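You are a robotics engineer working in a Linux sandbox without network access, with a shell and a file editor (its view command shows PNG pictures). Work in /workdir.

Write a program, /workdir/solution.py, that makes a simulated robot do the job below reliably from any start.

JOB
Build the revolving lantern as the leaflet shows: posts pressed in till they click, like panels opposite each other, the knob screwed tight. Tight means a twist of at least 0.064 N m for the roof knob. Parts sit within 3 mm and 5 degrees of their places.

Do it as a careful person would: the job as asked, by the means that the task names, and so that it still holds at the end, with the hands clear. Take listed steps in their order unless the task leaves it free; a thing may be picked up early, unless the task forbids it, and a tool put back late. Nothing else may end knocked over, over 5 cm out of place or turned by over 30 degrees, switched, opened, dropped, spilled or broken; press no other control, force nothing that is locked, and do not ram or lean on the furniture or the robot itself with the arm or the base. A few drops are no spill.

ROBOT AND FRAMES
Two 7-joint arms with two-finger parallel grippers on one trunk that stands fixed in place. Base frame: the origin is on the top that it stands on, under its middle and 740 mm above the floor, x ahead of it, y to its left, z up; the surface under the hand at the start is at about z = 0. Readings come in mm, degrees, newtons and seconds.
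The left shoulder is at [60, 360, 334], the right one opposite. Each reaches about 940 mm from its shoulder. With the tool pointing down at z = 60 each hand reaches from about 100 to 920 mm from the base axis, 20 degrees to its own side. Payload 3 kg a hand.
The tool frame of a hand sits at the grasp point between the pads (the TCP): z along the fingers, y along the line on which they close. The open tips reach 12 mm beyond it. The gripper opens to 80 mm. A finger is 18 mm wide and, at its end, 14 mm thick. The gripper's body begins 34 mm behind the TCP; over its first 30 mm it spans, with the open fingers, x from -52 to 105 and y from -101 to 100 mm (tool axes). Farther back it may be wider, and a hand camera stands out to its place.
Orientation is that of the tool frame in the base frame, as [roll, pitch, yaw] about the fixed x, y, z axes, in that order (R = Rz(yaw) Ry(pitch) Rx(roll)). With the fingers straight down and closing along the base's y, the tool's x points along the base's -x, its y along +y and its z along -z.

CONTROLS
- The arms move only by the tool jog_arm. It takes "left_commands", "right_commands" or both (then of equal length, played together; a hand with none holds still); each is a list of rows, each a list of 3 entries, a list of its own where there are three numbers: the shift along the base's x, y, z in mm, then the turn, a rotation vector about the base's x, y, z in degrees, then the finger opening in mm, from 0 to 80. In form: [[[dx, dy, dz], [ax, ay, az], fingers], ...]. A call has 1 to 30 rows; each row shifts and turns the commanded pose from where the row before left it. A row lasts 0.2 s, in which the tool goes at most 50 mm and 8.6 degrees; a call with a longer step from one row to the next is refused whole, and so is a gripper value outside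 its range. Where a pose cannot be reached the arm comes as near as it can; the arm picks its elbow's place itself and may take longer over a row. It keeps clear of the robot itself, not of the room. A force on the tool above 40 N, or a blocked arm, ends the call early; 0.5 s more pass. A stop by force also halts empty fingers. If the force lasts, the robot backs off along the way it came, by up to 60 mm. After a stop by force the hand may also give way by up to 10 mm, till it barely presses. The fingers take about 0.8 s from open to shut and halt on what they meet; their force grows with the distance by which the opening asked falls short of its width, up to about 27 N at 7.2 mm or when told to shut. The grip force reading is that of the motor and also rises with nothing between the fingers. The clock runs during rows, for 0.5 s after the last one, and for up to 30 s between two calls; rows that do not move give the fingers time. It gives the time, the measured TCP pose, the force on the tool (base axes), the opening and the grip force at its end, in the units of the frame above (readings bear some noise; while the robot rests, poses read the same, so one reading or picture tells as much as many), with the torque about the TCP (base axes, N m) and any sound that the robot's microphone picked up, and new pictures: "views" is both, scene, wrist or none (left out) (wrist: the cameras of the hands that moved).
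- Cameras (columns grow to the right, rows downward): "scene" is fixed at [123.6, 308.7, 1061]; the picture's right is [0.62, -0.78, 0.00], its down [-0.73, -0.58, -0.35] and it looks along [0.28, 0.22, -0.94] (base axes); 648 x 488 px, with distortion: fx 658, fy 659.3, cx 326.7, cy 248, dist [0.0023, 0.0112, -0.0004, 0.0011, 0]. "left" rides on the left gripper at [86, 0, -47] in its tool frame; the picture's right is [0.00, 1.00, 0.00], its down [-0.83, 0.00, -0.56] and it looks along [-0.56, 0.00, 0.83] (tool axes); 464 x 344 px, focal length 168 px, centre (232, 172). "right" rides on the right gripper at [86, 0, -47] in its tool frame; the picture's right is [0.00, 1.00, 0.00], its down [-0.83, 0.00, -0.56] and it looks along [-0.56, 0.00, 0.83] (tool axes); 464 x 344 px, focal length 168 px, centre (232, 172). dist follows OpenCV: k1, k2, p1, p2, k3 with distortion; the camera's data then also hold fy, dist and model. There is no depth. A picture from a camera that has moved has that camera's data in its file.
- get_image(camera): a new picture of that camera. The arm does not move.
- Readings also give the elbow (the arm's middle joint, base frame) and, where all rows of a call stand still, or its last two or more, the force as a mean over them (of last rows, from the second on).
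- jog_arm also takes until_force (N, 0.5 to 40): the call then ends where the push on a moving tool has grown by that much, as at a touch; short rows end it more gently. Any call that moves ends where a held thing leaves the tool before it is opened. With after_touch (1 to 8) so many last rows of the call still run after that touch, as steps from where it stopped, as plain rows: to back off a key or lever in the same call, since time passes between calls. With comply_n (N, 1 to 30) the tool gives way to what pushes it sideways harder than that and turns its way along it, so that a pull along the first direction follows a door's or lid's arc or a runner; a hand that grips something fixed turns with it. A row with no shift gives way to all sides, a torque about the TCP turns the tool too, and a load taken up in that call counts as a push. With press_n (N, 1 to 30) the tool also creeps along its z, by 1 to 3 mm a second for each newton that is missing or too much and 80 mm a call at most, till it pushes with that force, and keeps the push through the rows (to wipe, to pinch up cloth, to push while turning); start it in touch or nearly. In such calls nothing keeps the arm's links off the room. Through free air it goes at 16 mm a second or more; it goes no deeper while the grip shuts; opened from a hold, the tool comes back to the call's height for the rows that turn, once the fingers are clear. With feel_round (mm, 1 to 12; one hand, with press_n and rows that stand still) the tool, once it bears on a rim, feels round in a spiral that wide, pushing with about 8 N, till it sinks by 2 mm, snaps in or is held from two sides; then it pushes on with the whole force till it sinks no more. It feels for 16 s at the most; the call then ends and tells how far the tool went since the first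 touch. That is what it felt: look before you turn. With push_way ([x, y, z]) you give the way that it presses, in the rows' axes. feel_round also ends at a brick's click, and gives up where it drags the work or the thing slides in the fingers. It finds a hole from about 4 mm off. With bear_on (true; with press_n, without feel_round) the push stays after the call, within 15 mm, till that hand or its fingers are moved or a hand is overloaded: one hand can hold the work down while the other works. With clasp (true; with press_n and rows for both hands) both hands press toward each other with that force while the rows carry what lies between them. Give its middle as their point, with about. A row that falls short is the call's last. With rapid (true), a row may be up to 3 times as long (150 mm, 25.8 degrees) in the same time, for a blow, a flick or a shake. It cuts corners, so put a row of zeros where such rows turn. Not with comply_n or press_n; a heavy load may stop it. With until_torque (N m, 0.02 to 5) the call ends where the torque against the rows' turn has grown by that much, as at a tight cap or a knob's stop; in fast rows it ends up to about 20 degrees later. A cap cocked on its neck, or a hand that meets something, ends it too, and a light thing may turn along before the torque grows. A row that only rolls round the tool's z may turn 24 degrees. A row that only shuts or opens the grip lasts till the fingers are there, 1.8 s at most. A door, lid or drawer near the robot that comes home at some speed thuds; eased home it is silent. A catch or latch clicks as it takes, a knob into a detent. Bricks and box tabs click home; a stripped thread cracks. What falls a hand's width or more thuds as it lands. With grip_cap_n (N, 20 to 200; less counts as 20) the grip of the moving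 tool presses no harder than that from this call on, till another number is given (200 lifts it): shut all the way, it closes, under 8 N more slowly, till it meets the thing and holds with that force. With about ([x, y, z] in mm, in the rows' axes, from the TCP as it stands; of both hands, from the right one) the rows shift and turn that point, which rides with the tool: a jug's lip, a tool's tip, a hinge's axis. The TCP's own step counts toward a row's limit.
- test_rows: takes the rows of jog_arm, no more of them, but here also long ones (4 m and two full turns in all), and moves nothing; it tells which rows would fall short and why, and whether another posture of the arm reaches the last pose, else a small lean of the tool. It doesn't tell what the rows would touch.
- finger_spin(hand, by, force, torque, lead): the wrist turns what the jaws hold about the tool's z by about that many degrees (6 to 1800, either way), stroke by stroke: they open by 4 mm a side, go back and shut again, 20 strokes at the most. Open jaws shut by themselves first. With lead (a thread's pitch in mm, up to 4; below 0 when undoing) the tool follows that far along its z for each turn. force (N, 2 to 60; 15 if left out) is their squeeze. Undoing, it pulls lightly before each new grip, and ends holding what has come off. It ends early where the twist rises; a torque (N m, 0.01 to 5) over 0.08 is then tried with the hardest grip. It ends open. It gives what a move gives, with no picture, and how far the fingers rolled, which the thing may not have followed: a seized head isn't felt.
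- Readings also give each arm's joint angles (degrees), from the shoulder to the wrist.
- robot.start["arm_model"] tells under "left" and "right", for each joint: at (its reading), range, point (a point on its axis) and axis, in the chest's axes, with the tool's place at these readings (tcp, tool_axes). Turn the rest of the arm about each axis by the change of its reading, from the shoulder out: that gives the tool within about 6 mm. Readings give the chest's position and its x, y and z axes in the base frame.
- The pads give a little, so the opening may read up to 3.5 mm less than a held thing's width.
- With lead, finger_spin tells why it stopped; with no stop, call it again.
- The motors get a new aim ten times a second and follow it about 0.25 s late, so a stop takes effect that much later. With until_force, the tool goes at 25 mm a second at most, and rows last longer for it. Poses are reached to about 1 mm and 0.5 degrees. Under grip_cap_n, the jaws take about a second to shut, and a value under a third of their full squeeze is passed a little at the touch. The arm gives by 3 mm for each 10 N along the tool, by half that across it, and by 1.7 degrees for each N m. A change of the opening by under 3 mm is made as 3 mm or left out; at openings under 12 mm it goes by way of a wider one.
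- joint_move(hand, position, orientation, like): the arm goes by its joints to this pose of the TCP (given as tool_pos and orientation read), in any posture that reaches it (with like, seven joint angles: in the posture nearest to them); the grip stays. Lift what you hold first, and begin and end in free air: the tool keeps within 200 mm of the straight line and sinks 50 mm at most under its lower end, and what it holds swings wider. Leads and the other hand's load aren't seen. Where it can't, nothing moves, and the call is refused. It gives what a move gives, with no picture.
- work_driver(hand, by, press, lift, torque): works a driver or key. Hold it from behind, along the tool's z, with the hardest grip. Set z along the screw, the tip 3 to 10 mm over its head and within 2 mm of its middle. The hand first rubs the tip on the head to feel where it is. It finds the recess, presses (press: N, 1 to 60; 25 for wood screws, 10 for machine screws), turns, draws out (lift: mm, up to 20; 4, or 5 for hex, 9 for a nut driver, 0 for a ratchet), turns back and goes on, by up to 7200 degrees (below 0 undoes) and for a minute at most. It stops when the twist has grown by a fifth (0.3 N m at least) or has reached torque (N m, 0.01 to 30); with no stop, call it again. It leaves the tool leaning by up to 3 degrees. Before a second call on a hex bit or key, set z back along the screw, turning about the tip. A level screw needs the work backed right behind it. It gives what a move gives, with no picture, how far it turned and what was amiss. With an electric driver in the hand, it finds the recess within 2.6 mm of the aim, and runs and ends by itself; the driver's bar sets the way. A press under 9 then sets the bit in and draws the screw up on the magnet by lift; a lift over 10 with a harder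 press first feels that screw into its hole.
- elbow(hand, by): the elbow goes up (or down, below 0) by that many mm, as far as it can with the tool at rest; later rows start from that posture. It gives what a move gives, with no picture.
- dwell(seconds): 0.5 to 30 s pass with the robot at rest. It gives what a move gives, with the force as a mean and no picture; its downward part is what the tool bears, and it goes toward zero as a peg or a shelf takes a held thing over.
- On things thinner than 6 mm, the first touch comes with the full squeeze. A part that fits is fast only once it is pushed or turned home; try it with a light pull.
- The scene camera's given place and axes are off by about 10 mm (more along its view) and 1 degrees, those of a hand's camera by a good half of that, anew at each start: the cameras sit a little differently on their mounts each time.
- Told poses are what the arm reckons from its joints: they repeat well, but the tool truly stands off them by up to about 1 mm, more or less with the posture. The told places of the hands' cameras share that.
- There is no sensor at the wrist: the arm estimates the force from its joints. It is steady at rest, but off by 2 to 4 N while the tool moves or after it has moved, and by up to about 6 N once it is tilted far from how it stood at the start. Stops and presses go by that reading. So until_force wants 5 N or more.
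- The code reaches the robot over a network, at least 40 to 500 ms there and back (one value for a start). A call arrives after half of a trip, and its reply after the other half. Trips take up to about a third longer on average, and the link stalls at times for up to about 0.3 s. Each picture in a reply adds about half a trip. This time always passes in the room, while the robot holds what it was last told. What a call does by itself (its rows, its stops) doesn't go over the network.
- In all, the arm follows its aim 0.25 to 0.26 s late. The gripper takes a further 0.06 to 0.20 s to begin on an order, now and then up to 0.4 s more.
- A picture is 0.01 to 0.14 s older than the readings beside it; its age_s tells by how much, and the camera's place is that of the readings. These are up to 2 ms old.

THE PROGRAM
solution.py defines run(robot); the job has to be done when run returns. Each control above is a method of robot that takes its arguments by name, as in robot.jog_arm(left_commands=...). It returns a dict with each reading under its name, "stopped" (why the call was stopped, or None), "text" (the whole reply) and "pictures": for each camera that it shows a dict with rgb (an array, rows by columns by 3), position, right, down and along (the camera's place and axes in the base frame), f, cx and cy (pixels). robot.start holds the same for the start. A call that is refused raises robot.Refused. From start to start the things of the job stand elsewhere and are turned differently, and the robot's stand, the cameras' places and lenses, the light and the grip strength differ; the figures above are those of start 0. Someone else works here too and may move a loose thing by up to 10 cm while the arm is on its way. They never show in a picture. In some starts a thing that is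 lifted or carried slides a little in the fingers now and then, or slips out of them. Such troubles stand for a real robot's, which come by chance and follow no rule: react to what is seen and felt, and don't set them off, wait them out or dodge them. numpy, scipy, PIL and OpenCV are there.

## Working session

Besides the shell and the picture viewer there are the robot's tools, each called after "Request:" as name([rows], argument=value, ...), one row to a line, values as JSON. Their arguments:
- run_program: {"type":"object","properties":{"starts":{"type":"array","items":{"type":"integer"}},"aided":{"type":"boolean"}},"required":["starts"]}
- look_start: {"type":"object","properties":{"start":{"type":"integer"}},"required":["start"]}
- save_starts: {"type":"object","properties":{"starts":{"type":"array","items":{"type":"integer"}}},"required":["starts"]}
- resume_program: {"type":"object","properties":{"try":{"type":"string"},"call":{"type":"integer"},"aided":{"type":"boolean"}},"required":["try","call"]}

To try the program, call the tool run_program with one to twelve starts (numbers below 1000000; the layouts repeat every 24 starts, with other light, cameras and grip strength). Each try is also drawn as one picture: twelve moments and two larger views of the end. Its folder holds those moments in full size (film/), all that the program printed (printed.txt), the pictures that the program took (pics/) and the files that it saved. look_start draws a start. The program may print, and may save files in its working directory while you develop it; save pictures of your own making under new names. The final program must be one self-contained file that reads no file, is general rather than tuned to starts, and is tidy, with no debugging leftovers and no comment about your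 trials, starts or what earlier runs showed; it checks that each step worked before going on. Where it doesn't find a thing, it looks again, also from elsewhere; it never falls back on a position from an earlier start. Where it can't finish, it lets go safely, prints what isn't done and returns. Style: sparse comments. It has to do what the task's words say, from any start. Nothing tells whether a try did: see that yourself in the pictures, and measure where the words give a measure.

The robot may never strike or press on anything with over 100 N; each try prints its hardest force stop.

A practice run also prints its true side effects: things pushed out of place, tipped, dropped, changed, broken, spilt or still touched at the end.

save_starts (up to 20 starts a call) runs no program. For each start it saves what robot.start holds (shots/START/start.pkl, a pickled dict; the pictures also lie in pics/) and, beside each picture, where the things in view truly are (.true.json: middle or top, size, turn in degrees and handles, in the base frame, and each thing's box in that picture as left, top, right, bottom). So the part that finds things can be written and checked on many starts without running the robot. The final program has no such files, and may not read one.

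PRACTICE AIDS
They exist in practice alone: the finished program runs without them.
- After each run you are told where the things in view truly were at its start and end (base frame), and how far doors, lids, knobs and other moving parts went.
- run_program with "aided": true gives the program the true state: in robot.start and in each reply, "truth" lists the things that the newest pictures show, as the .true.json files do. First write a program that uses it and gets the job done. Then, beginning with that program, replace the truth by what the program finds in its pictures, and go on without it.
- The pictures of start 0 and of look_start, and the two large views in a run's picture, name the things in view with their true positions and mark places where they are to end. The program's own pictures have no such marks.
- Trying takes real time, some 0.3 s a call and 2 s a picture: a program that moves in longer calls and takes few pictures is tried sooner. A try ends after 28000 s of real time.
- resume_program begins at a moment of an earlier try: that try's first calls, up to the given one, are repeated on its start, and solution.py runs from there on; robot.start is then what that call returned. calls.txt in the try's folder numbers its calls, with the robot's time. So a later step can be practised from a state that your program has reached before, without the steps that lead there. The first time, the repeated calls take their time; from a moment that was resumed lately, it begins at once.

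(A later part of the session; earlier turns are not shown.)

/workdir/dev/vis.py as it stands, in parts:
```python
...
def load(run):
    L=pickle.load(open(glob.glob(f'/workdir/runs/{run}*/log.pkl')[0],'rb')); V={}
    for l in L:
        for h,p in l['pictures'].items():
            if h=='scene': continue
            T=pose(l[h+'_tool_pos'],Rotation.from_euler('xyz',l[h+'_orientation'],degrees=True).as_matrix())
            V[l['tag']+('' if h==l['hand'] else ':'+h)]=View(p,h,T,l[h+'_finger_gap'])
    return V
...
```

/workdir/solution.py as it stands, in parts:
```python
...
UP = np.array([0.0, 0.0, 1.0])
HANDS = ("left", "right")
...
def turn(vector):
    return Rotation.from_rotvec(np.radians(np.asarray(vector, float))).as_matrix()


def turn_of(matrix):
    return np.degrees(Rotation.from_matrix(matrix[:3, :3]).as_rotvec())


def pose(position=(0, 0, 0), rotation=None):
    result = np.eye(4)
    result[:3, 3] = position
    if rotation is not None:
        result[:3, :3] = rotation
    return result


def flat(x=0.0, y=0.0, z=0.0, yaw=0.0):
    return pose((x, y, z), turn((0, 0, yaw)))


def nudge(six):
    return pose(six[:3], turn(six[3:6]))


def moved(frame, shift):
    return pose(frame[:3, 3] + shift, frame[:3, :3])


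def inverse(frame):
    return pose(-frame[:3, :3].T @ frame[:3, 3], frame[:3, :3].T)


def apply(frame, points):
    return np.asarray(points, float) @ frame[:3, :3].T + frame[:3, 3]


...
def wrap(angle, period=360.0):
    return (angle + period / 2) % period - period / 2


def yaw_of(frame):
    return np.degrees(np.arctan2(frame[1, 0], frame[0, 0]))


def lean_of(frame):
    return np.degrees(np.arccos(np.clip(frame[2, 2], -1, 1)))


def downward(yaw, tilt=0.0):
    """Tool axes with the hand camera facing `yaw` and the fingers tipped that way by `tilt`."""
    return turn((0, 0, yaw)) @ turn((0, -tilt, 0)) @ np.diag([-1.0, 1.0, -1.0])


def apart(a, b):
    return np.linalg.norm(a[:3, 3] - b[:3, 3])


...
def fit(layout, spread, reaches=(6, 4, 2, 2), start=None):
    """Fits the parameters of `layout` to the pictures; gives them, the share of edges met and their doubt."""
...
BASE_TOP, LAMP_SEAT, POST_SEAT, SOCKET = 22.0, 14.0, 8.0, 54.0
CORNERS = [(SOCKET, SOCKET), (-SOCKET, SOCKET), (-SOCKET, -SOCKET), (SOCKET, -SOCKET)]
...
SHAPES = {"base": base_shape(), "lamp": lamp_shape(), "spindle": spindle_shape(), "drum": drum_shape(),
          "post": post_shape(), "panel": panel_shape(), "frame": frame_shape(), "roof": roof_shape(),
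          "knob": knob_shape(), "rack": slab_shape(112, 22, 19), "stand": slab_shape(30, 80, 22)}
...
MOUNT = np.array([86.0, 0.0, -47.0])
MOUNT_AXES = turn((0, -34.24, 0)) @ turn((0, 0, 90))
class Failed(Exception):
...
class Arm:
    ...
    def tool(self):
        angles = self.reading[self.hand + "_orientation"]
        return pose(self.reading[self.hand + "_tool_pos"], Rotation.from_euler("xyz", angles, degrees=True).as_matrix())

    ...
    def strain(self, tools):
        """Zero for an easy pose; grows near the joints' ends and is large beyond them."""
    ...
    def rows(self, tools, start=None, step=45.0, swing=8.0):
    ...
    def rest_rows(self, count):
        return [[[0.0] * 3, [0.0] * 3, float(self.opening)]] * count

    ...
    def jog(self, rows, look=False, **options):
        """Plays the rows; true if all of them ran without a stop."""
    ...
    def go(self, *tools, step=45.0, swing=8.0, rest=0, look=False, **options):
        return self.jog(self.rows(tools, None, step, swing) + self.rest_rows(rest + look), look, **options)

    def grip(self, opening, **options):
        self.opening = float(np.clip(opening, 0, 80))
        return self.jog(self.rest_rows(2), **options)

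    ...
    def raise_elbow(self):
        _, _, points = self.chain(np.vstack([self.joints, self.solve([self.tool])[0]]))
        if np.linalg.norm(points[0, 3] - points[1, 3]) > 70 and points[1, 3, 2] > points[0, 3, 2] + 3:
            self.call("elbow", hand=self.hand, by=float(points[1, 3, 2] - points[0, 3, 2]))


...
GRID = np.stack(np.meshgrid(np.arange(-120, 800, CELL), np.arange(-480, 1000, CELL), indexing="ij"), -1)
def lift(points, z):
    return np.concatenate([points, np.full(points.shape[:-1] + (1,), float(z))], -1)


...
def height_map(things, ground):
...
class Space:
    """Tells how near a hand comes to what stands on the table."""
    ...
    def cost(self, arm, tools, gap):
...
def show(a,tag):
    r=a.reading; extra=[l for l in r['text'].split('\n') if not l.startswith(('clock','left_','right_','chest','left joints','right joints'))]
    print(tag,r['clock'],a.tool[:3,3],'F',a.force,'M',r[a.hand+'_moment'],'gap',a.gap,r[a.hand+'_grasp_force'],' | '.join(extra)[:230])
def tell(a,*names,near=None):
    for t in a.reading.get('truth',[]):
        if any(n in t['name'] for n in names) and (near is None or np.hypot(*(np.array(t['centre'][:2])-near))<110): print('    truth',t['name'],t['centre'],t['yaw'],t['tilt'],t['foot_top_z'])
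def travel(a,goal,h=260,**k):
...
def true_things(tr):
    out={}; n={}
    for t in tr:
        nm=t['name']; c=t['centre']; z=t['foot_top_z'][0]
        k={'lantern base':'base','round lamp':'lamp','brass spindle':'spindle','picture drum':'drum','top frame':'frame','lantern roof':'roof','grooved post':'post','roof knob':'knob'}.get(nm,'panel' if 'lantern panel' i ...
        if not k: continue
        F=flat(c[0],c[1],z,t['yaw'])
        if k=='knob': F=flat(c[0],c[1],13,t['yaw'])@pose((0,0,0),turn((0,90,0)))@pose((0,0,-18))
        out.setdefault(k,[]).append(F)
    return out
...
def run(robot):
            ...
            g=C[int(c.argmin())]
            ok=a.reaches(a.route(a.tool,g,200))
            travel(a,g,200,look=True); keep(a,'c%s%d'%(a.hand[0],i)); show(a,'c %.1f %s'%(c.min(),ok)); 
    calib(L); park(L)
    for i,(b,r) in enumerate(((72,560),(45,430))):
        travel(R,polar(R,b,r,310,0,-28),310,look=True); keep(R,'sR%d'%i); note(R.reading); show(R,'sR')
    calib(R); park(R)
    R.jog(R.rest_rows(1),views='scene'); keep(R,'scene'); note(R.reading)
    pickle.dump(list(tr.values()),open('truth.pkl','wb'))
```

View /workdir/tmp/a.png

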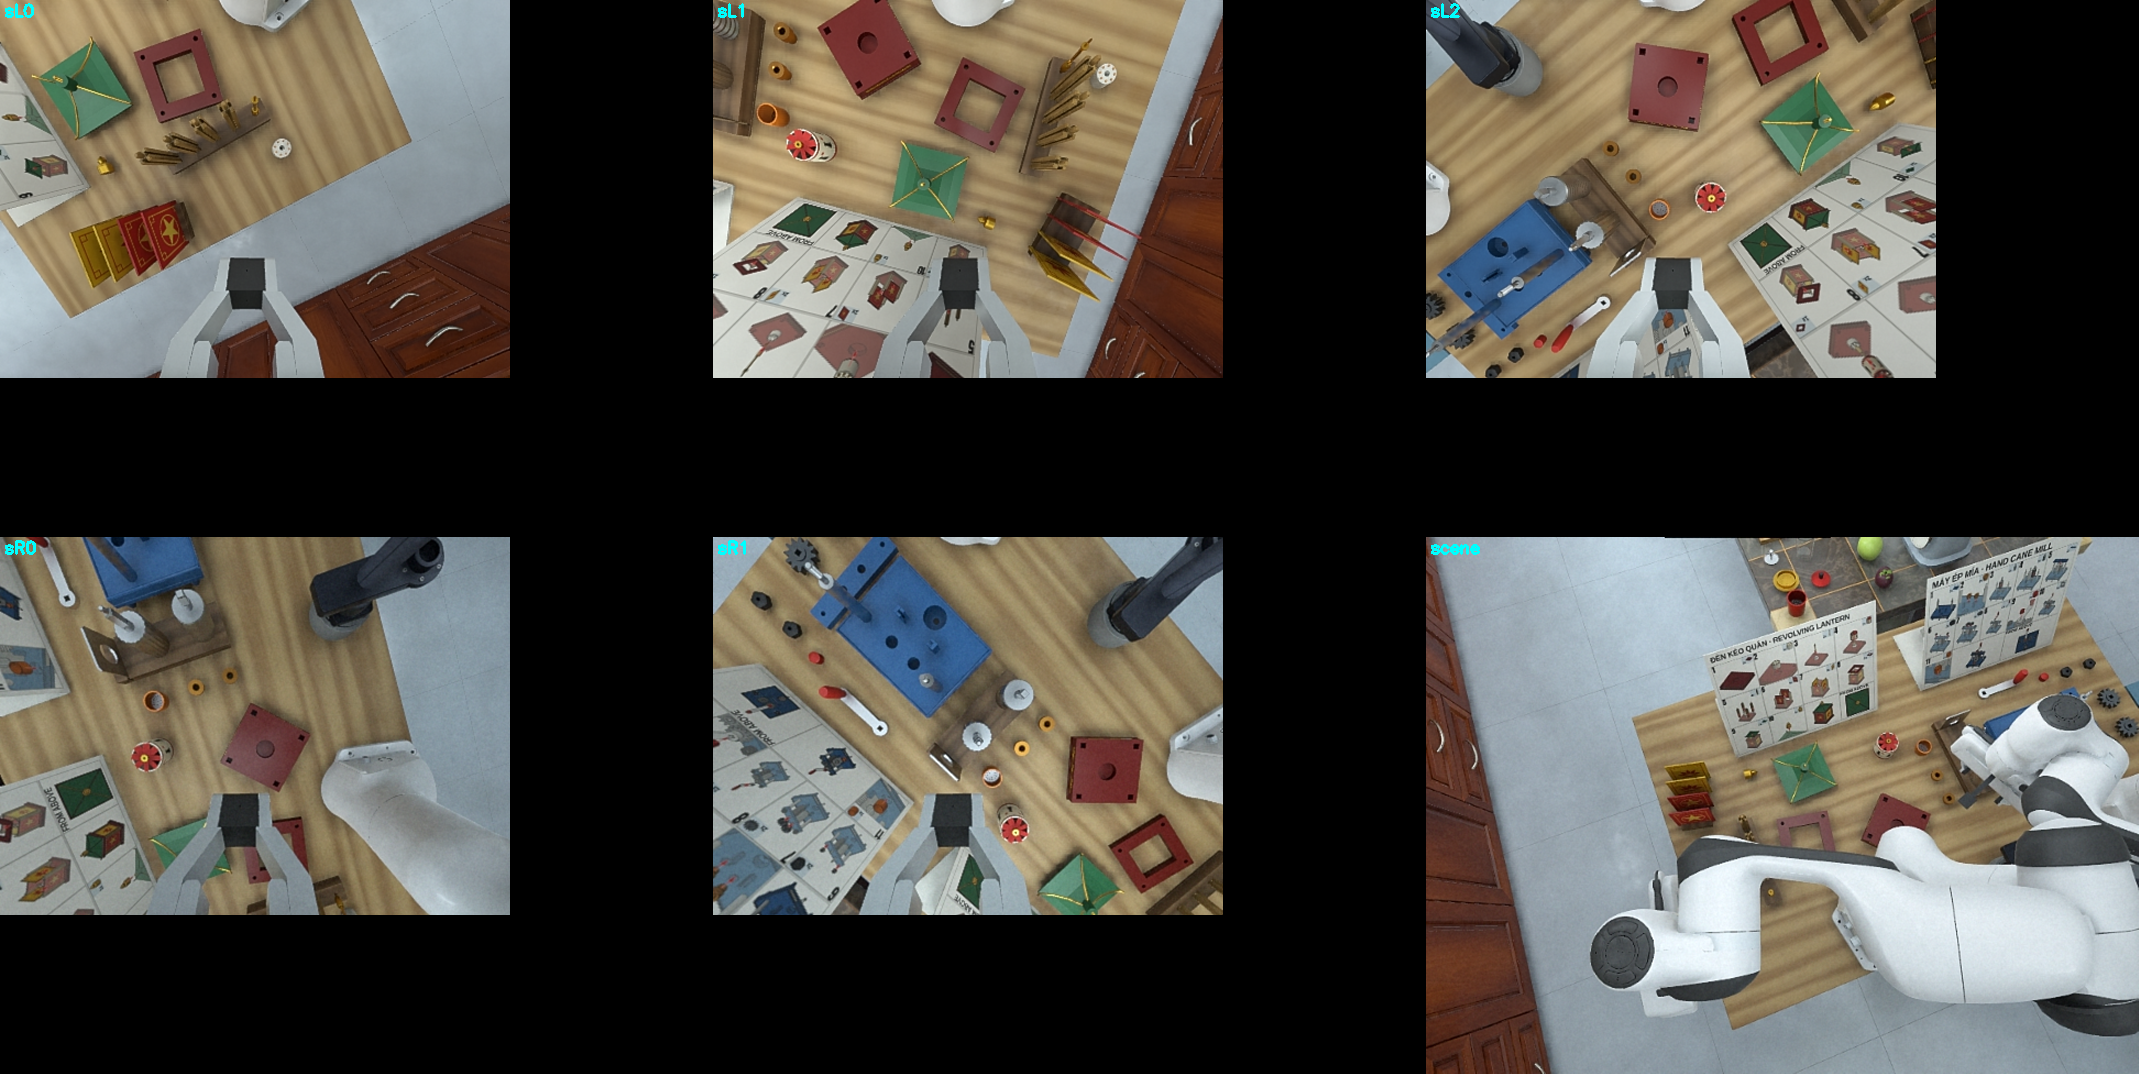

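```bash
cd /workdir; cat > src/g_handle.py <<'E'


# ---------------------------------------------------------------- handling

class Thing:
    def __init__(self, kind, frame, colour=None):
        self.kind, self.frame, self.colour = kind, frame, colour
        self.shape = SHAPES[kind]
        self.seat = None

    @property
    def place(self):
        return self.frame[:3, 3]


# Grasp point in the part's frame, its width there, the opening to come with, tilts, and the yaws that look alike.
ROUND, SQUARE = np.arange(0, 360, 15), np.arange(0, 360, 90)
GRIPS = {"lamp": ((0, 0, 21.5), 36, 56, (0, -12, 12, -24), ROUND),
         "spindle": ((0, 0, 77), 6, 30, (0, -12, 12, -24, -36), ROUND),
         "drum": ((0, 0, 43), 55.6, 76, (0, -12, 12, -24), ROUND),
         "post": ((0, 0, 114), 18, 36, (0, -10, 10, -20, -30, -40), SQUARE),
         "panel": ((0, 0, 101), 3, 20, (0, -10, 10, -20), (0, 180)),
         "frame": ((0, 54, 14), 28, 48, (0, -10, 10, -20), SQUARE),
         "roof": ((0, 0, 57), 21.8, 42, (0, -10, 10, -20), SQUARE),
         "knob": ((0, 0, 15), 26, 44, (0,), ROUND)}


def tip_depth(tilt):
    return 12 * np.cos(np.radians(tilt)) + 9 * abs(np.sin(np.radians(tilt)))


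def grasps(kind):
    """Tool poses in the part's frame, each with its price."""
    point, _, _, tilts, _ = GRIPS[kind]
    yaws = {"frame": (0, 180), "roof": (0, 15, -15, 30, -30)}.get(kind, (0,))
    for tilt, yaw in itertools.product(tilts, yaws):
        rise = tip_depth(tilt) - 12 if kind in ("lamp", "frame", "roof") else 0.0
        yield pose(point + rise * UP, downward(yaw, tilt)), (tilt / 16) ** 2 + abs(wrap(yaw, 180)) / 30


def swayed(frame, six, pivot=(0, 0, 0)):
    """The frame shifted and turned along the room's axes, about a point of its own."""
    axes = turn(six[3:6]) @ frame[:3, :3]
    return pose(apply(frame, pivot) + six[:3] - axes @ pivot, axes)


class Handler:
    def __init__(self, robot):
        self.robot = robot
        self.arms = [Arm(robot, hand) for hand in HANDS]
        self.things, self.base, self.active = [], None, None
        self.ground = np.zeros(GRID.shape[:2], np.float32)
        for centre, radius in [(arm.shoulder[:2], 85) for arm in self.arms] + [((0, 0), 60)]:
            self.ground[np.linalg.norm(GRID - centre, axis=-1) < radius] = 450
        self.clutter = np.zeros_like(self.ground)

    def note(self, *words, **data):
        pass

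    def space(self, *without):
        return Space(height_map([(t.shape, t.frame) for t in self.things if t not in without], self.ground), self.clutter)

    def around(self, position, *without, radius=260):
        return [(t.shape, t.frame) for t in self.things
                if t not in without and np.linalg.norm(t.place[:2] - position[:2]) < radius]

    def polar(self, arm, bearing, radius, z, tilt=0.0):
        return pose(arm.shoulder * (1, 1, 0) + turn((0, 0, bearing)) @ (radius, 0, z), downward(bearing, tilt))

    def travel(self, arm, goal, height=260.0, look=False):
        route = arm.route(arm.tool, goal, height)
        arm.go(*route[:-1] if len(route) > 1 and route[-1][2, 3] < route[-2][2, 3] - 1 else route)
        arm.raise_elbow()
        for _ in range(2):
            arm.go(goal, step=35, rest=1, look=look)
            if apart(arm.tool, goal) < 3:
                return
            if arm.reading["stopped"]:
                break
        raise Failed("the %s hand could not get to %s" % (arm.hand, goal[:3, 3].round()))

    def park(self, arm):
        self.travel(arm, self.polar(arm, -80 * arm.sense, 380, 380), 330)

    def use(self, arm):
        if self.active not in (None, arm):
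            self.park(self.active)
        self.active = arm

    def rate(self, arm, tools, gap, space, top):
        """The price of coming straight down to each tool pose from the height `top`."""
        tools = np.array(tools)
        price = arm.strain(tools)
        fair = np.flatnonzero(price < 20)
        if len(fair):
            for height in (140.0, top):
                raised = tools[fair].copy()
                raised[:, 2, 3] = np.maximum(raised[:, 2, 3], height)
                price[fair] = np.maximum(price[fair], arm.strain(raised))
            price[fair] += space.cost(arm, tools[fair], gap)
        return price + 60 * (price >= 20)

    def calibrate(self, arm):
        """Finds how the hand camera sits on its mount, from three close looks at the base."""
        base, space, views = self.base, self.space(), []
        bearing = arm.bearing(base.place)[0]
        arm.opening = 80.0
        for side in (-80, 30, 140):
            options = list(itertools.product((0, -20, 20, -40, 40), (0, -12, -24, 12, -36), (165, 200, 240)))
            tools = []
            for offset, tilt, distance in options:
                axes = downward(bearing + arm.sense * (side + offset), tilt)
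                tools.append(pose(apply(base.frame, (0, 0, BASE_TOP)) - axes @ (distance * MOUNT_AXES[:, 2] + MOUNT), axes))
            price = self.rate(arm, tools, 80, space, 200) + np.abs(np.add(options, (0, 6, -165))) @ (1 / 40, 1 / 30, 1 / 50)
            for k in np.argsort(price)[:25]:
                if price[k] < 20 and arm.reaches(arm.route(arm.tool, tools[k], 200)):
                    self.travel(arm, tools[k], 200, look=True)
                    views.append(arm.view())
                    break
        others = self.around(base.place, base)

        def layout(x):
            frame = swayed(base.frame, np.array([x[6], x[7], 0, 0, 0, x[8]]))
            return [(view, view.told @ nudge(x[:6]), base.shape, frame, others) for view in views]

        x, share, _ = fit(layout, (8, 8, 8, 1, 1, 1, 8, 8, 4), (20, 14, 10, 6, 4, 2, 2))
        self.note("lens", arm.hand, x, share, entries=layout(x))
        if share < 0.6 or len(views) < 2:
            raise Failed("the %s camera could not be set by the base" % arm.hand)
        arm.lens, base.frame = x[:6], layout(x)[0][3]

    def refit(self, thing, views, shift=3.0, reaches=(6, 4, 2, 2)):
        """The share of the loose thing's edges that the views show near where it was, and its frame there."""
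        lean = 1.5 if thing.kind in ("post", "panel", "spindle") else 0.05
        others = self.around(thing.place, thing)
        pivot = (0, 0, 14) if thing.kind == "knob" else (0, 0, 0)

        def layout(x):
            return [(view, view.camera, thing.shape, swayed(thing.frame, x, pivot), others) for view in views]

        x, share, doubt = fit(layout, (shift, shift, 0.7, lean, lean, 10.0 if thing.kind == "knob" else shift), reaches)
        self.note("refit", thing.kind, x, share, doubt[:3], entries=layout(x))
        return share, swayed(thing.frame, x, pivot)

    def refit_lantern(self, views, held=(), shift=2.0, reaches=(5, 3, 2, 2)):
        parts = [self.base] + [t for t in self.things if t.seat is not None]
        others = self.around(self.base.place, *parts, *[t for t, _ in held]) + [(t.shape, frame) for t, frame in held]
        hiders = [others + [(t.shape, t.frame) for t in parts if t is not part] for part in parts]

        def layout(x):
            frame = swayed(self.base.frame, x)
            return [(view, view.camera, part.shape, frame if part is self.base else frame @ part.seat, hider)
                    for view in views for part, hider in zip(parts, hiders)]

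        x, share, doubt = fit(layout, (shift, shift, 0.7, 0.05, 0.05, shift), reaches)
        self.note("lantern", x, share, doubt[:3], entries=layout(x))
        self.base.frame = swayed(self.base.frame, x)
        for part in parts[1:]:
            part.frame = self.base.frame @ part.seat
        return share

    def refit_held(self, thing, view, held, spread=(0.7, 0.3, 0.7, 0.4, 1.0, 0.4), reaches=(4, 3, 2, 2)):
        others = self.around(view.tool[:3, 3], thing)

        def layout(x):
            return [(view, view.camera, thing.shape, view.tool @ nudge(x) @ held, others)]

        x, share, doubt = fit(layout, spread, reaches)
        self.note("held", thing.kind, x, share, doubt[:3], entries=layout(x))
        return share, nudge(x) @ held

    def plan(self, thing, seats):
        """Ways to take the thing and bring it to one of the frames `seats`, the cheapest first."""
        _, width, opening, _, alike = GRIPS[thing.kind]
        space, plans = self.space(thing), []
        for arm, (grasp, price) in itertools.product(self.arms, grasps(thing.kind)):
            holds = [flat(yaw=yaw) @ grasp for yaw in alike]
            top = 170 + grasp[2, 3]
            take = self.rate(arm, [thing.frame @ hold for hold in holds], opening, space, top)
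            if take.min() > 60:
                continue
            give = self.rate(arm, [seat @ hold for seat in seats for hold in holds], width + 12, space, top)
            for i, j in itertools.product(np.argsort(take)[:2], np.argsort(give)[:2]):
                spin = holds[j % len(holds)] @ inverse(holds[i])
                plans.append((price + take[i] + give[j] + 0.2 * (arm is not self.active), arm, holds[i], j // len(holds), spin))
        return sorted(plans, key=lambda entry: entry[0])

    def take(self, arm, thing, hold):
        _, width, opening, _, _ = GRIPS[thing.kind]
        arm.opening = float(opening)
        views = []
        for rise, reaches in ((130, (8, 5, 3, 2)), (55, (5, 3, 2, 2))):
            goal = moved(thing.frame @ hold, rise * UP)
            self.travel(arm, goal, 200 if views == [] else 0, look=True)
            views.append(arm.view())
            share, thing.frame = self.refit(thing, views, reaches=reaches)
        arm.go(moved(thing.frame @ hold, 45 * UP), step=15)
        arm.go(thing.frame @ hold, step=10, rest=1, until_force=9)
        self.note("down", arm=arm)
        held = inverse(arm.tool) @ thing.frame
        arm.grip(width - 3 if thing.kind == "drum" else 0)
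        self.note("shut", arm=arm)
        held[:3, 3] -= (0, apply(held, GRIPS[thing.kind][0] if thing.kind != "frame" else hold[:3, 3])[1], 0)
        arm.go(moved(arm.tool, 25 * UP), step=6)
        self.note("lifted", arm=arm)
        return held
E
cat > dev/dlib.py <<'E'
import pickle, traceback, time
np.set_printoptions(precision=2, suppress=True, linewidth=190)
NAMES={'lantern base':'base','round lamp':'lamp','brass spindle':'spindle','picture drum':'drum','top frame':'frame','lantern roof':'roof','grooved post':'post','roof knob':'knob','red lantern panel':'panel','yellow lantern panel':'panel'}
class Logged:
    LOG=[]; VIEWS=[]; TEXT=[]
    def note(self,*words,arm=None,entries=None,**data):
        s=' '.join(('%.2f'%w if isinstance(w,float) else str(w)) for w in words)
        if arm is not None:
            r=arm.reading; extra=[l for l in r['text'].split('\n') if l.strip() and not l.startswith(('clock','left_','right_','chest','left joints','right joints','stops so'))]
            s+=' %s t%.0f %s F%s M%s gap %.1f/%.0f %s'%(arm.hand[0],r['clock'],arm.tool[:3,3].round(1),arm.force,r[arm.hand+'_moment'],arm.gap,r[arm.hand+'_grasp_force'],' | '.join(extra)[:260])
        if entries is not None:
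            names={id(v):k for k,v in SHAPES.items()}; E=[]
            for e in entries:
                if not any(e[0] is v for v in self.VIEWS): self.VIEWS.append(e[0])
                E.append(([e[0] is v for v in self.VIEWS].index(True),e[1],names.get(id(e[2])),e[3],[(names.get(id(a)),b) for a,b in e[4]]))
            s='#%d '%len(self.LOG)+s; self.LOG.append(E)
        self.TEXT.append(s); open('notes.txt','a').write(s+'\n')
    def dump(self):
        V=[dict(v.__dict__,rgb=v.rgb.astype(np.uint8)) for v in self.VIEWS]
        pickle.dump((V,self.LOG),open('log.pkl','wb'))
    def truth(self,arm,*kinds,near=None):
        for t in arm.reading.get('truth',[]):
            if NAMES.get(t['name']) in kinds and (near is None or np.hypot(*(np.array(t['centre'][:2])-near[:2]))<110): self.note('    truth',t['name'],t['centre'],t['yaw'],t['tilt'],t['foot_top_z'])
    def from_truth(self,tr):
        T=[]
        for t in tr:
            k=NAMES.get(t['name']); c=t['centre']
            if not k:
                if 'leaflet' in t['name']:
                    loc=apply(inverse(flat(c[0],c[1],0,t['yaw'])),lift(GRID,0)); m=(abs(loc[...,0])<210)&(abs(loc[...,1])<97)
                    self.clutter[m]=np.maximum(self.clutter[m],np.minimum((loc[...,1][m]+97)*1.9,265))
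                elif 'hold' not in t['name']:
                    loc=apply(inverse(flat(c[0],c[1],0,t['yaw'])),lift(GRID,0)); m=(abs(loc[...,0])<t['size'][0]/2+2)&(abs(loc[...,1])<t['size'][1]/2+2)
                    self.clutter[m]=np.maximum(self.clutter[m],t['foot_top_z'][1])
                continue
            F=flat(c[0],c[1],t['foot_top_z'][0],t['yaw'])
            if k=='knob': F=flat(c[0],c[1],13,t['yaw'])@pose((0,0,0),turn((0,90,0)))@pose((0,0,-18))
            T.append(Thing(k,F,t['name'].split()[0] if k=='panel' else None))
        P=sorted([t for t in T if t.kind=='post'],key=lambda t:t.place[0]); T.append(Thing('rack',flat(*P[1].place[:2],0,yaw_of(P[1].frame)+90)))
        P=[t for t in T if t.kind=='panel']; T.append(Thing('stand',flat(*np.mean([p.place[:2] for p in P],0),0,yaw_of(P[0].frame))))
        self.things=T; self.base=[t for t in T if t.kind=='base'][0]
    def true_survey(self):
        tr={}
        def add(r):
            for t in r['truth']: tr[(t['name'],tuple(t['centre']))]=t
        add(self.robot.start); L,R=self.arms; S=[]
        for a in self.arms:
            a.opening=0.0; a.go(moved(a.tool,UP*max(1,360-a.tool[2,3])))
        self.park(R); self.active=L
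        for b,r in((62,400),(15,400),(-38,420)):
            self.travel(L,self.polar(L,b,r,310,-28),310,look=True); add(L.reading); S.append(L.view())
        self.from_truth(tr.values()); self.calibrate(L); self.use(R); R.opening=0.0
        for b,r in((72,560),(45,430)):
            self.travel(R,self.polar(R,b,r,310,-28),310,look=True); add(R.reading); S.append(R.view())
        self.calibrate(R)
        for v in S: v.camera=v.told@nudge(self.arms[v.hand=='right'].lens)
        self.note('survey',entries=[(v,v.camera,self.base.shape,self.base.frame,[]) for v in S])
        pickle.dump(list(tr.values()),open('truth.pkl','wb'))
E
cat > dev/e5.py <<'E'
class Dev(Logged,Handler):
    def put(self,thing,seats,entry,push):
        P=self.plan(thing,[self.base.frame@s for s in seats]); price,arm,hold,j,spin=P[0]
        self.note('==',thing.kind,arm.hand,price,'tilt',180-lean_of(hold),j)
        self.use(arm); held=self.take(arm,thing,hold); seat=seats[j]@spin
        goal=lambda up: moved(self.base.frame@seat,up*UP)@inverse(held)
        top=170+hold[2,3]
        self.travel(arm,goal(entry+60),top,look=True)
        for up in (entry+12,entry+5,None):
            v=arm.view(); _,held=self.refit_held(thing,v,held); self.refit_lantern([v],[(thing,v.tool@held)])
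            self.note('off',(inverse(self.base.frame@seat)@v.tool@held)[:3,3],turn_of(inverse(self.base.frame@seat)@v.tool@held),arm=arm)
            if up: arm.go(goal(up),step=12,rest=1,look=True)
        arm.go(goal(-1.5),step=4 if entry<30 else 6,until_force=7); self.note('in',(arm.tool@held)[2,3],arm=arm)
        arm.jog(arm.rest_rows(2)); self.note('rest',(arm.tool@held)[2,3],arm=arm)
        arm.jog(arm.rest_rows(10),press_n=push,push_way=[0,0,-1]); self.note('press',(arm.tool@held)[2,3],arm=arm)
        arm.jog(arm.rest_rows(1),look=True); self.note('rest',(arm.tool@held)[2,3],arm=arm); self.refit_held(thing,arm.view(),held)
        arm.grip(GRIPS[thing.kind][1]+12); thing.frame=self.base.frame@seat
        arm.go(moved(arm.tool,60*UP),step=15,look=True); self.truth(arm,thing.kind,'base',near=self.base.place)
        _,F=self.refit(thing,[arm.view()]); thing.seat=seat
        self.refit_lantern([arm.view()])
        return j
    def main(self):
        self.true_survey()
        of=lambda k,c=None:[t for t in self.things if t.kind==k and t.seat is None and t.colour==c]
        self.put(of('lamp')[0],[flat(z=14)],8,8)
        self.put(of('spindle')[0],[flat(z=16)],22,10)
        self.put(of('drum')[0],[flat(z=59)],62,4)
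        S=[flat(*c,8) for c in CORNERS]
        for p in of('post'): S.pop(self.put(p,S,14,22))
        S=[flat(yaw=a)@flat(0,54,22) for a in SQUARE]
        p=of('panel','red'); j=self.put(p[0],S,108,6); self.put(p[1],[S[(j+2)%4]],108,6)
        S=[S[(j+1)%4],S[(j+3)%4]]
        for p in of('panel','yellow'): S.pop(self.put(p,S,108,6))
        self.put(of('frame')[0],[flat(z=130)],15,8)
        self.put(of('roof')[0],[flat(z=130)],15,8)
def run(robot):
    d=Dev(robot)
    try: d.main()
    except Exception: traceback.print_exc()
    d.dump()
E
cat src/[a-g]_*.py dev/dlib.py dev/e5.py > solution.py; python3 -c "import solution"
```

```text
(no output)
```

Request:
run_program(starts=[2], aided=true)

```text
start 2: the program ran to its end; ended at 88 s after 40 calls; force stops 0; side effects: none; picture: runs/007_start2/film.png
truly, at the start (base frame, mm): lantern base middle [240.0, -70.0, 11.0], turned 135.0 degrees; red lantern panel middle [403.0, 442.0, 59.0], turned -102.0 degrees; yellow lantern panel middle [481.0, 425.0, 59.0], turned -102.0 degrees; red lantern panel middle [442.0, 433.0, 59.0], turned -102.0 degrees; yellow lantern panel middle [521.0, 417.0, 59.0], turned -102.0 degrees; round lamp middle [260.0, 417.0, 12.0], turned -75.0 degrees; brass spindle middle [249.0, 337.0, 56.0], turned -90.0 degrees; picture drum middle [462.0, -105.0, 29.0], turned 117.0 degrees; top frame middle [141.0, 154.0, 6.0], turned -96.0 degrees; lantern roof middle [430.0, 135.0, 36.0], turned -87.0 degrees; grooved post middle [429.0, 336.0, 75.0], turned -90.0 degrees; grooved post middle [384.0, 336.0, 75.0], turned -90.0 degrees; grooved post middle [339.0, 336.0, 75.0], turned -90.0 degrees; grooved post middle [294.0, 337.0, 75.0], turned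 -90.0 degrees; roof knob middle [486.0, 250.0, 13.0], turned -43.0 degrees; lantern leaflet middle [635.0, 135.0, 133.0], turned -90.0 degrees
truly, at the end (base frame, mm): lantern base middle [240.0, -70.0, 11.0], turned 135.0 degrees; red lantern panel middle [403.0, 442.0, 59.0], turned -102.0 degrees; yellow lantern panel middle [481.0, 425.0, 59.0], turned -102.0 degrees; red lantern panel middle [442.0, 433.0, 59.0], turned -102.0 degrees; yellow lantern panel middle [521.0, 417.0, 59.0], turned -102.0 degrees; round lamp middle [260.0, 417.0, 12.0], turned -75.0 degrees; brass spindle middle [249.0, 337.0, 56.0], turned -90.0 degrees; picture drum middle [462.0, -105.0, 29.0], turned 117.0 degrees; top frame middle [141.0, 154.0, 6.0], turned -96.0 degrees; lantern roof middle [430.0, 135.0, 36.0], turned -87.0 degrees; grooved post middle [429.0, 336.0, 75.0], turned -90.0 degrees; grooved post middle [384.0, 336.0, 75.0], turned -90.0 degrees; grooved post middle [339.0, 336.0, 75.0], turned -90.0 degrees; grooved post middle [294.0, 337.0, 75.0], turned -90.0 degrees; roof knob middle [486.0, 250.0, 13.0], turned -43.0 degrees; post holder middle [339.0, 336.0, 10.0], turned 90.0 degrees
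Traceback (most recent call last):
  File "solution.py", line 951, in run
    try: d.main()
         ~~~~~~^^
  File "solution.py", line 938, in main
    self.put(of('lamp')[0],[flat(z=14)],8,8)
    ~~~~~~~~^^^^^^^^^^^^^^^^^^^^^^^^^^^^^^^^
  File "solution.py", line 918, in put
    self.use(arm); held=self.take(arm,thing,hold); seat=seats[j]@spin
                        ~~~~~~~~~^^^^^^^^^^^^^^^^
  File "solution.py", line 843, in take
    self.travel(arm, goal, 200 if views == [] else 0, look=True)
    ~~~~~~~~~~~^^^^^^^^^^^^^^^^^^^^^^^^^^^^^^^^^^^^^^^^^^^^^^^^^
  File "solution.py", line 729, in travel
    raise Failed("the %s hand could not get to %s" % (arm.hand, goal[:3, 3].round()))
<run_path>.Failed: the right hand could not get to [260. 417. 153.]
```

```bash
cd /workdir; cat runs/007_start2/notes.txt; tail -5 runs/007_start2/calls.txt | cut -c1-300
```

```text
#0 lens left [ 2.72 -2.64 15.02  0.38 -0.78 -0.35  1.05  0.46  0.22] 0.98
#1 lens right [ 3.63 -7.35 -0.64 -0.06  0.17 -1.1  -0.67 -0.9   0.71] 0.98
#2 survey
== lamp right 10.84 tilt 12.00 0
36 81.3 s jog_arm
37 83.0 s jog_arm
38 86.3 s jog_arm
39 87.2 s jog_arm
40 88.1 s jog_arm
```

View /workdir/runs/007_start2/film.png

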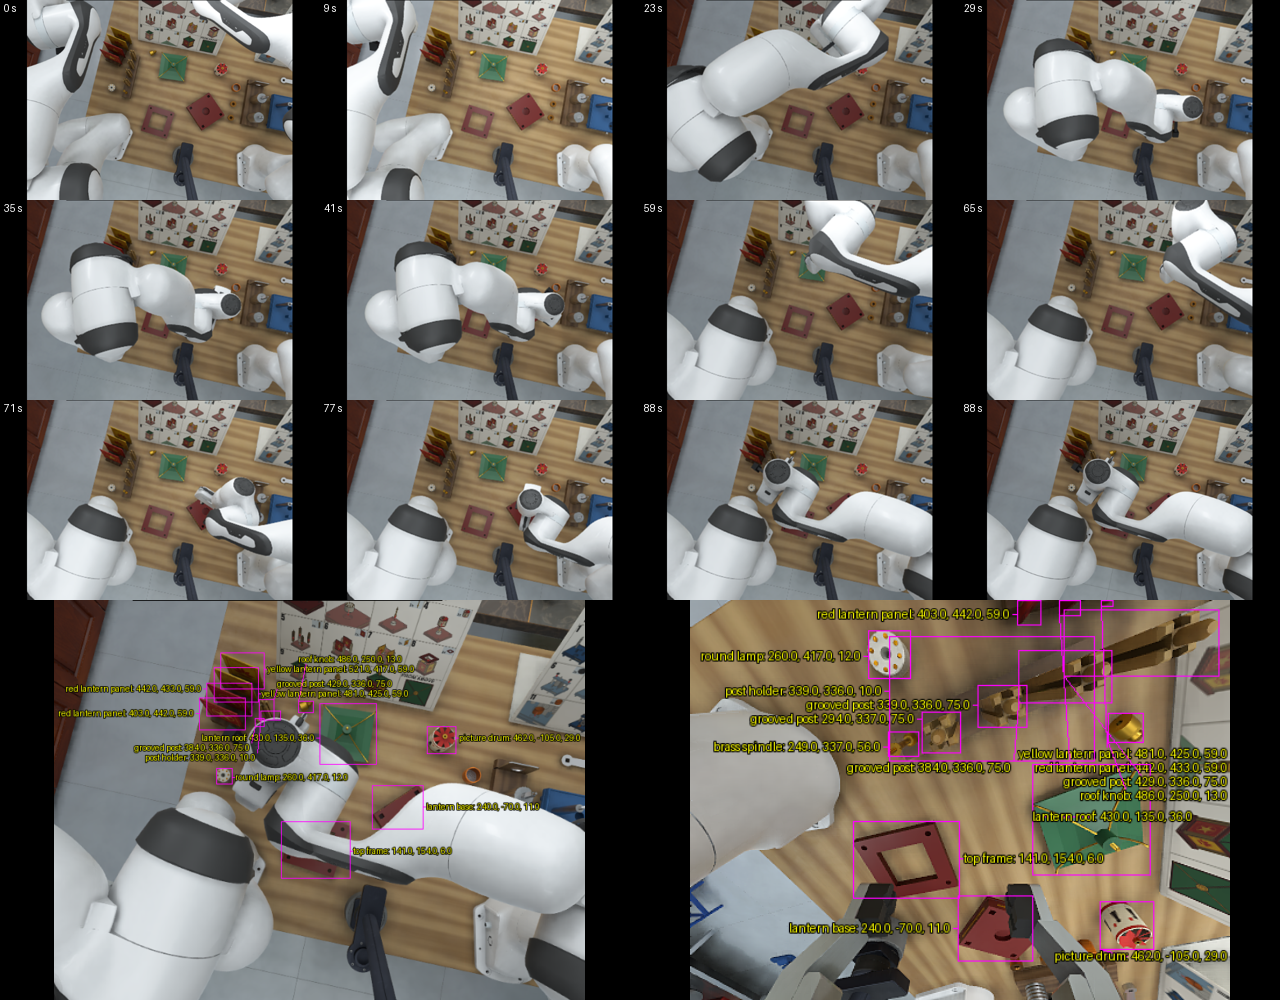

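```bash
cd /workdir; cat > dev/off.py <<'E'
import sys,pickle,glob,json
for f in sorted(glob.glob('/workdir/src/[a-h]_*.py'))+['/workdir/dev/dlib.py']: exec(open(f).read())
class Fake:
    def __init__(s,n): s.start=pickle.load(open(f'/workdir/shots/{n}/start.pkl','rb'))
def truth(n):
    tr={}
    for f in glob.glob(f'/workdir/shots/{n}/pics/*.true.json'):
        for t in json.load(open(f))['things']: tr[(t['name'],tuple(t['centre']))]=t
    return list(tr.values())
class Off(Logged,Handler):
    def note(self,*a,**k): pass
def world(n):
    d=Off(Fake(n)); d.from_truth(truth(n)); return d
E
cat > tmp/p1.py <<'E'
exec(open('/workdir/dev/off.py').read())
for n in map(int,sys.argv[1:]):
    d=world(n); out=[]
    of=lambda k,c=None:[t for t in d.things if t.kind==k and t.seat is None and t.colour==c]
    def put(t,seats):
        P=d.plan(t,[d.base.frame@s for s in seats])
        if P: price,arm,hold,j,spin=P[0]; out.append('%s:%s%.0f/%.0f'%(t.kind[:3],arm.hand[0],price,180-lean_of(hold)))
        else: j=0; out.append(t.kind[:3]+':--')
        t.seat=seats[j]; t.frame=d.base.frame@t.seat; return j
    put(of('lamp')[0],[flat(z=14)]); put(of('spindle')[0],[flat(z=16)]); put(of('drum')[0],[flat(z=59)])
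    S=[flat(*c,8) for c in CORNERS]
    for p in sorted(of('post'),key=lambda t:t.place[0]): S.pop(put(p,S))
    S=[flat(yaw=a)@flat(0,54,22) for a in SQUARE]
    p=of('panel','red'); j=put(p[0],S); put(p[1],[S[(j+2)%4]]); S=[S[(j+1)%4],S[(j+3)%4]]
    for p in of('panel','yellow'): S.pop(put(p,S))
    put(of('frame')[0],[flat(z=130)]); put(of('roof')[0],[flat(z=130)])
    print(n,' '.join(out),flush=True)
E
time (OMP_NUM_THREADS=1 python3 tmp/p1.py $(seq 0 11) > tmp/o1 & OMP_NUM_THREADS=1 python3 tmp/p1.py $(seq 12 23) > tmp/o2; wait); cat tmp/o1 tmp/o2
```

```text
0 lam:l2/12 spi:l3/12 dru:r1/0 pos:l1/0 pos:l2/10 pos:l2/10 pos:l7/30 pan:l2/10 pan:l87/10 pan:l2/10 pan:l86/10 fra:l4/20 roo:l2/10
1 lam:r5/0 spi:r2/12 dru:l0/0 pos:r0/0 pos:r0/0 pos:r0/0 pos:l0/0 pan:l1/0 pan:l1/0 pan:l1/0 pan:l0/0 fra:r1/10 roo:l0/0
2 lam:r11/12 spi:r8/0 dru:l0/0 pos:r0/0 pos:r0/0 pos:l1/10 pos:l0/0 pan:l1/0 pan:l1/0 pan:l1/0 pan:l0/0 fra:r0/0 roo:l0/0
3 lam:-- spi:-- dru:l0/0 pos:r0/0 pos:r0/0 pos:r1/0 pos:l0/0 pan:l2/10 pan:l1/0 pan:l1/0 pan:l0/0 fra:r1/10 roo:l0/0
4 lam:r8/12 spi:r2/12 dru:l0/0 pos:r0/0 pos:r0/0 pos:l1/0 pos:l0/0 pan:r2/10 pan:l2/10 pan:l1/0 pan:l0/0 fra:r0/0 roo:l0/0
5 lam:-- spi:r2/12 dru:r0/0 pos:r1/0 pos:r1/10 pos:l0/0 pos:l1/0 pan:l1/0 pan:l2/10 pan:l1/0 pan:l1/0 fra:r0/0 roo:l0/0
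6 lam:r2/12 spi:r2/12 dru:l0/0 pos:r0/0 pos:r0/0 pos:r0/0 pos:l0/0 pan:l1/0 pan:l1/0 pan:l1/0 pan:l0/0 fra:r0/0 roo:l0/0
7 lam:l2/0 spi:-- dru:r0/0 pos:r0/0 pos:r0/0 pos:r1/10 pos:r7/40 pan:l4/10 pan:l86/10 pan:l2/10 pan:l128/0 fra:r0/0 roo:r0/0
8 lam:-- spi:r13/36 dru:r0/0 pos:l2/10 pos:l0/0 pos:l1/0 pos:l3/20 pan:l3/10 pan:l3/10 pan:l1/0 pan:l1/10 fra:r0/0 roo:l0/0
9 lam:l1/12 spi:r2/12 dru:l0/0 pos:r0/0 pos:l0/0 pos:l1/0 pos:l7/40 pan:r2/10 pan:l2/0 pan:l1/0 pan:l1/10 fra:r1/10 roo:l0/0
10 lam:r3/12 spi:-- dru:l0/0 pos:r1/0 pos:r0/0 pos:r1/0 pos:l1/10 pan:l1/0 pan:l1/0 pan:l1/0 pan:l0/0 fra:r0/0 roo:l0/0
11 lam:l3/12 spi:r3/0 dru:l0/0 pos:r0/0 pos:r0/0 pos:r1/10 pos:l0/0 pan:l1/0 pan:l1/0 pan:l1/0 pan:l3/0 fra:r0/0 roo:l0/0
12 lam:l3/24 spi:l8/24 dru:r0/0 pos:l2/10 pos:l3/10 pos:l92/10 pos:l8/40 pan:l4/10 pan:l98/20 pan:l85/10 pan:l87/10 fra:r1/0 roo:l2/20
13 lam:-- spi:r3/24 dru:l0/0 pos:r0/0 pos:l0/0 pos:l1/10 pos:l3/20 pan:r2/10 pan:l1/0 pan:l1/0 pan:l1/10 fra:l0/0 roo:l0/0
14 lam:l5/24 spi:l13/36 dru:r0/0 pos:l11/20 pos:l6/10 pos:l102/20 pos:l9/40 pan:l87/20 pan:l87/20 pan:l87/20 pan:l115/20 fra:r10/20 roo:r2/10
15 lam:l3/12 spi:-- dru:r0/0 pos:l4/10 pos:l2/10 pos:l12/30 pos:l6/30 pan:l3/10 pan:l98/20 pan:l4/10 pan:l4/10 fra:r8/10 roo:l2/20
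16 lam:-- spi:r3/0 dru:l0/0 pos:r0/0 pos:r0/0 pos:r0/0 pos:l0/0 pan:l4/10 pan:l2/10 pan:l1/0 pan:l0/0 fra:r0/0 roo:l0/0
17 lam:r2/12 spi:r2/12 dru:l0/0 pos:r0/0 pos:r0/0 pos:l1/0 pos:l0/0 pan:l2/0 pan:l1/0 pan:l1/0 pan:l0/0 fra:r0/0 roo:l0/0
18 lam:r2/12 spi:r2/12 dru:l0/0 pos:r0/0 pos:r0/0 pos:l0/0 pos:l1/10 pan:l1/0 pan:l1/0 pan:l1/0 pan:l0/0 fra:r0/0 roo:l0/0
19 lam:l7/24 spi:-- dru:r0/0 pos:l2/10 pos:l11/20 pos:l92/10 pos:l12/40 pan:l85/10 pan:l96/20 pan:l86/10 pan:l87/20 fra:r2/0 roo:l4/20
20 lam:r2/12 spi:r3/0 dru:l0/0 pos:r0/0 pos:r0/0 pos:r0/0 pos:l1/0 pan:r2/10 pan:r2/10 pan:l2/0 pan:l0/0 fra:l0/0 roo:l0/0
21 lam:r3/12 spi:r3/24 dru:l0/0 pos:r1/0 pos:l2/10 pos:l2/0 pos:l4/20 pan:r2/10 pan:l1/0 pan:l1/0 pan:l1/10 fra:r1/10 roo:l0/0
22 lam:r86/12 spi:-- dru:l0/0 pos:r2/10 pos:r5/10 pos:r5/30 pos:l8/10 pan:l1/0 pan:l2/10 pan:l1/0 pan:l0/0 fra:l0/0 roo:l0/0
23 lam:r2/12 spi:r2/12 dru:l0/0 pos:r0/0 pos:l0/0 pos:l0/0 pos:l3/20 pan:r2/0 pan:l2/0 pan:l1/0 pan:l0/0 fra:r0/0 roo:l0/0
real	1m43.201s
user	3m15.672s
sys	0m0.448s
```

```bash
cd /workdir; cat > dev/e6.py <<'E'
import re
class Dev(Logged,Handler):
    def main(self):
        L,R=self.arms
        for a in self.arms:
            a.opening=50.0; a.go(moved(a.tool,UP*max(1,360-a.tool[2,3])))
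        self.park(R); self.travel(L,self.polar(L,35,400,300,-10),300)
        out=[]
        for z in (18,85,125,230):
          for tilt in (0,-20,-30,-40,-50):
            for off in (0,25,50,-25,-50,-80):
                if tilt==0 and off: continue
                P=lambda r: pose(self.polar(L,35,r,z).T[3,:3],downward(35+off,tilt))
                rs=[390]+list(range(360,79,-10))
                t=self.robot.test_rows(left_commands=L.rows([P(r) for r in rs],None,2000,170))['text']
                out.append(('L',z,tilt,off,rs,t))
        self.park(L); self.travel(R,self.polar(R,62,600,300,0),300)
        for tgt in ((162,435),(199,473),(260,417),(136,509),(149,275),(31,231),(211,320)):
            for tilt in (0,20,-20,-40):
                for off in ((0,60,120,180) if tilt==0 else (0,30,60) if tilt>0 else (150,180,-150,-120)):
                    g=pose((*tgt,18),downward(80+off,tilt))
                    T=R.route(R.tool,moved(g,150*UP),250)+[g]
                    t=self.robot.test_rows(right_commands=R.rows(T,None,2000,170))['text']
                    out.append(('R',tgt,tilt,off,len(T),t))
        pickle.dump(out,open('reach.pkl','wb'))
def run(robot):
    d=Dev(robot)
    try: d.main()
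    except Exception: traceback.print_exc()
E
cat src/[a-g]_*.py dev/dlib.py dev/e6.py > solution.py
```

```text
(no output)
```

Request:
run_program(starts=[3], aided=true)

```text
start 3: the program ran to its end; ended at 37 s after 217 calls; force stops 0; side effects: none; picture: runs/008_start3/film.png
truly, at the start (base frame, mm): lantern base middle [241.0, -12.0, 11.0], turned -99.0 degrees; red lantern panel middle [375.0, 475.0, 59.0], turned -82.0 degrees; yellow lantern panel middle [454.0, 486.0, 59.0], turned -82.0 degrees; red lantern panel middle [415.0, 480.0, 59.0], turned -82.0 degrees; yellow lantern panel middle [494.0, 492.0, 59.0], turned -82.0 degrees; round lamp middle [162.0, 435.0, 12.0], turned -45.0 degrees; brass spindle middle [238.0, 353.0, 56.0], turned -89.0 degrees; picture drum middle [413.0, 24.0, 29.0], turned 158.0 degrees; top frame middle [210.0, 216.0, 6.0], turned 0.0 degrees; lantern roof middle [386.0, 194.0, 36.0], turned 174.0 degrees; grooved post middle [418.0, 357.0, 75.0], turned -89.0 degrees; grooved post middle [373.0, 356.0, 75.0], turned -89.0 degrees; grooved post middle [328.0, 355.0, 75.0], turned -89.0 degrees; grooved post middle [283.0, 354.0, 75.0], turned -89.0 degrees; roof knob middle [319.0, 421.0, 13.0], turned -117.0 degrees; lantern leaflet middle [629.0, 195.0, 133.0], turned -94.0 degrees
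truly, at the end (base frame, mm): lantern base middle [241.0, -12.0, 11.0], turned -99.0 degrees; red lantern panel middle [375.0, 475.0, 59.0], turned -82.0 degrees; yellow lantern panel middle [454.0, 486.0, 59.0], turned -82.0 degrees; red lantern panel middle [415.0, 480.0, 59.0], turned -82.0 degrees; yellow lantern panel middle [494.0, 492.0, 59.0], turned -82.0 degrees; round lamp middle [162.0, 435.0, 12.0], turned -45.0 degrees; brass spindle middle [238.0, 353.0, 56.0], turned -89.0 degrees; picture drum middle [413.0, 24.0, 29.0], turned 158.0 degrees; top frame middle [210.0, 216.0, 6.0], turned 0.0 degrees; lantern roof middle [386.0, 194.0, 36.0], turned 174.0 degrees; grooved post middle [418.0, 357.0, 75.0], turned -89.0 degrees; grooved post middle [373.0, 356.0, 75.0], turned -89.0 degrees; grooved post middle [328.0, 355.0, 75.0], turned -89.0 degrees; grooved post middle [283.0, 354.0, 75.0], turned -89.0 degrees; roof knob middle [319.0, 421.0, 13.0], turned -117.0 degrees; post holder middle [328.0, 355.0, 10.0], turned 91.0 degrees
```

```bash
cd /workdir; python3 - <<'E'
import pickle,glob
o=pickle.load(open(glob.glob('runs/008*/reach.pkl')[0],'rb'))
for k in (0,13,15,110,115): print(o[k][:4],o[k][5][:700],'\n')
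E
```

```text
('L', 18, 0, 0) left hand would fall short: row 18, 19, 20, 21, 22, 23, 24, 25, 26, 27, 28, 29, 30 (row 18: joint 4, 6 at its end (1 is at the shoulder); short by 11.0 mm and 0.0 degrees; no clear posture reaches the last pose from here) 

('L', 18, -40, 0) left hand would fall short: row 25, 26, 27, 28, 29, 30 (row 25: the arm would meet the robot's body; short by 9.0 mm and 0.0 degrees; no clear posture reaches the last pose from here) 

('L', 18, -40, 50) left hand would fall short: row 26, 27, 28, 29, 30 (row 26: the arm would meet the robot's body; short by 11.0 mm and 0.0 degrees; no clear posture reaches the last pose from here) 

('R', (162, 435), -20, -120) right hand would fall short: row 2, 3, 4, 5 (row 2: the arm would meet the other arm; short by 75.0 mm and 24.0 degrees; no clear posture reaches the last pose from here) 

('R', (199, 473), 0, 0) right hand would fall short: row 1, 2, 3 (row 1: the arm would meet the other arm; short by 231.0 mm and 12.0 degrees; no clear posture reaches the last pose from here) 
```

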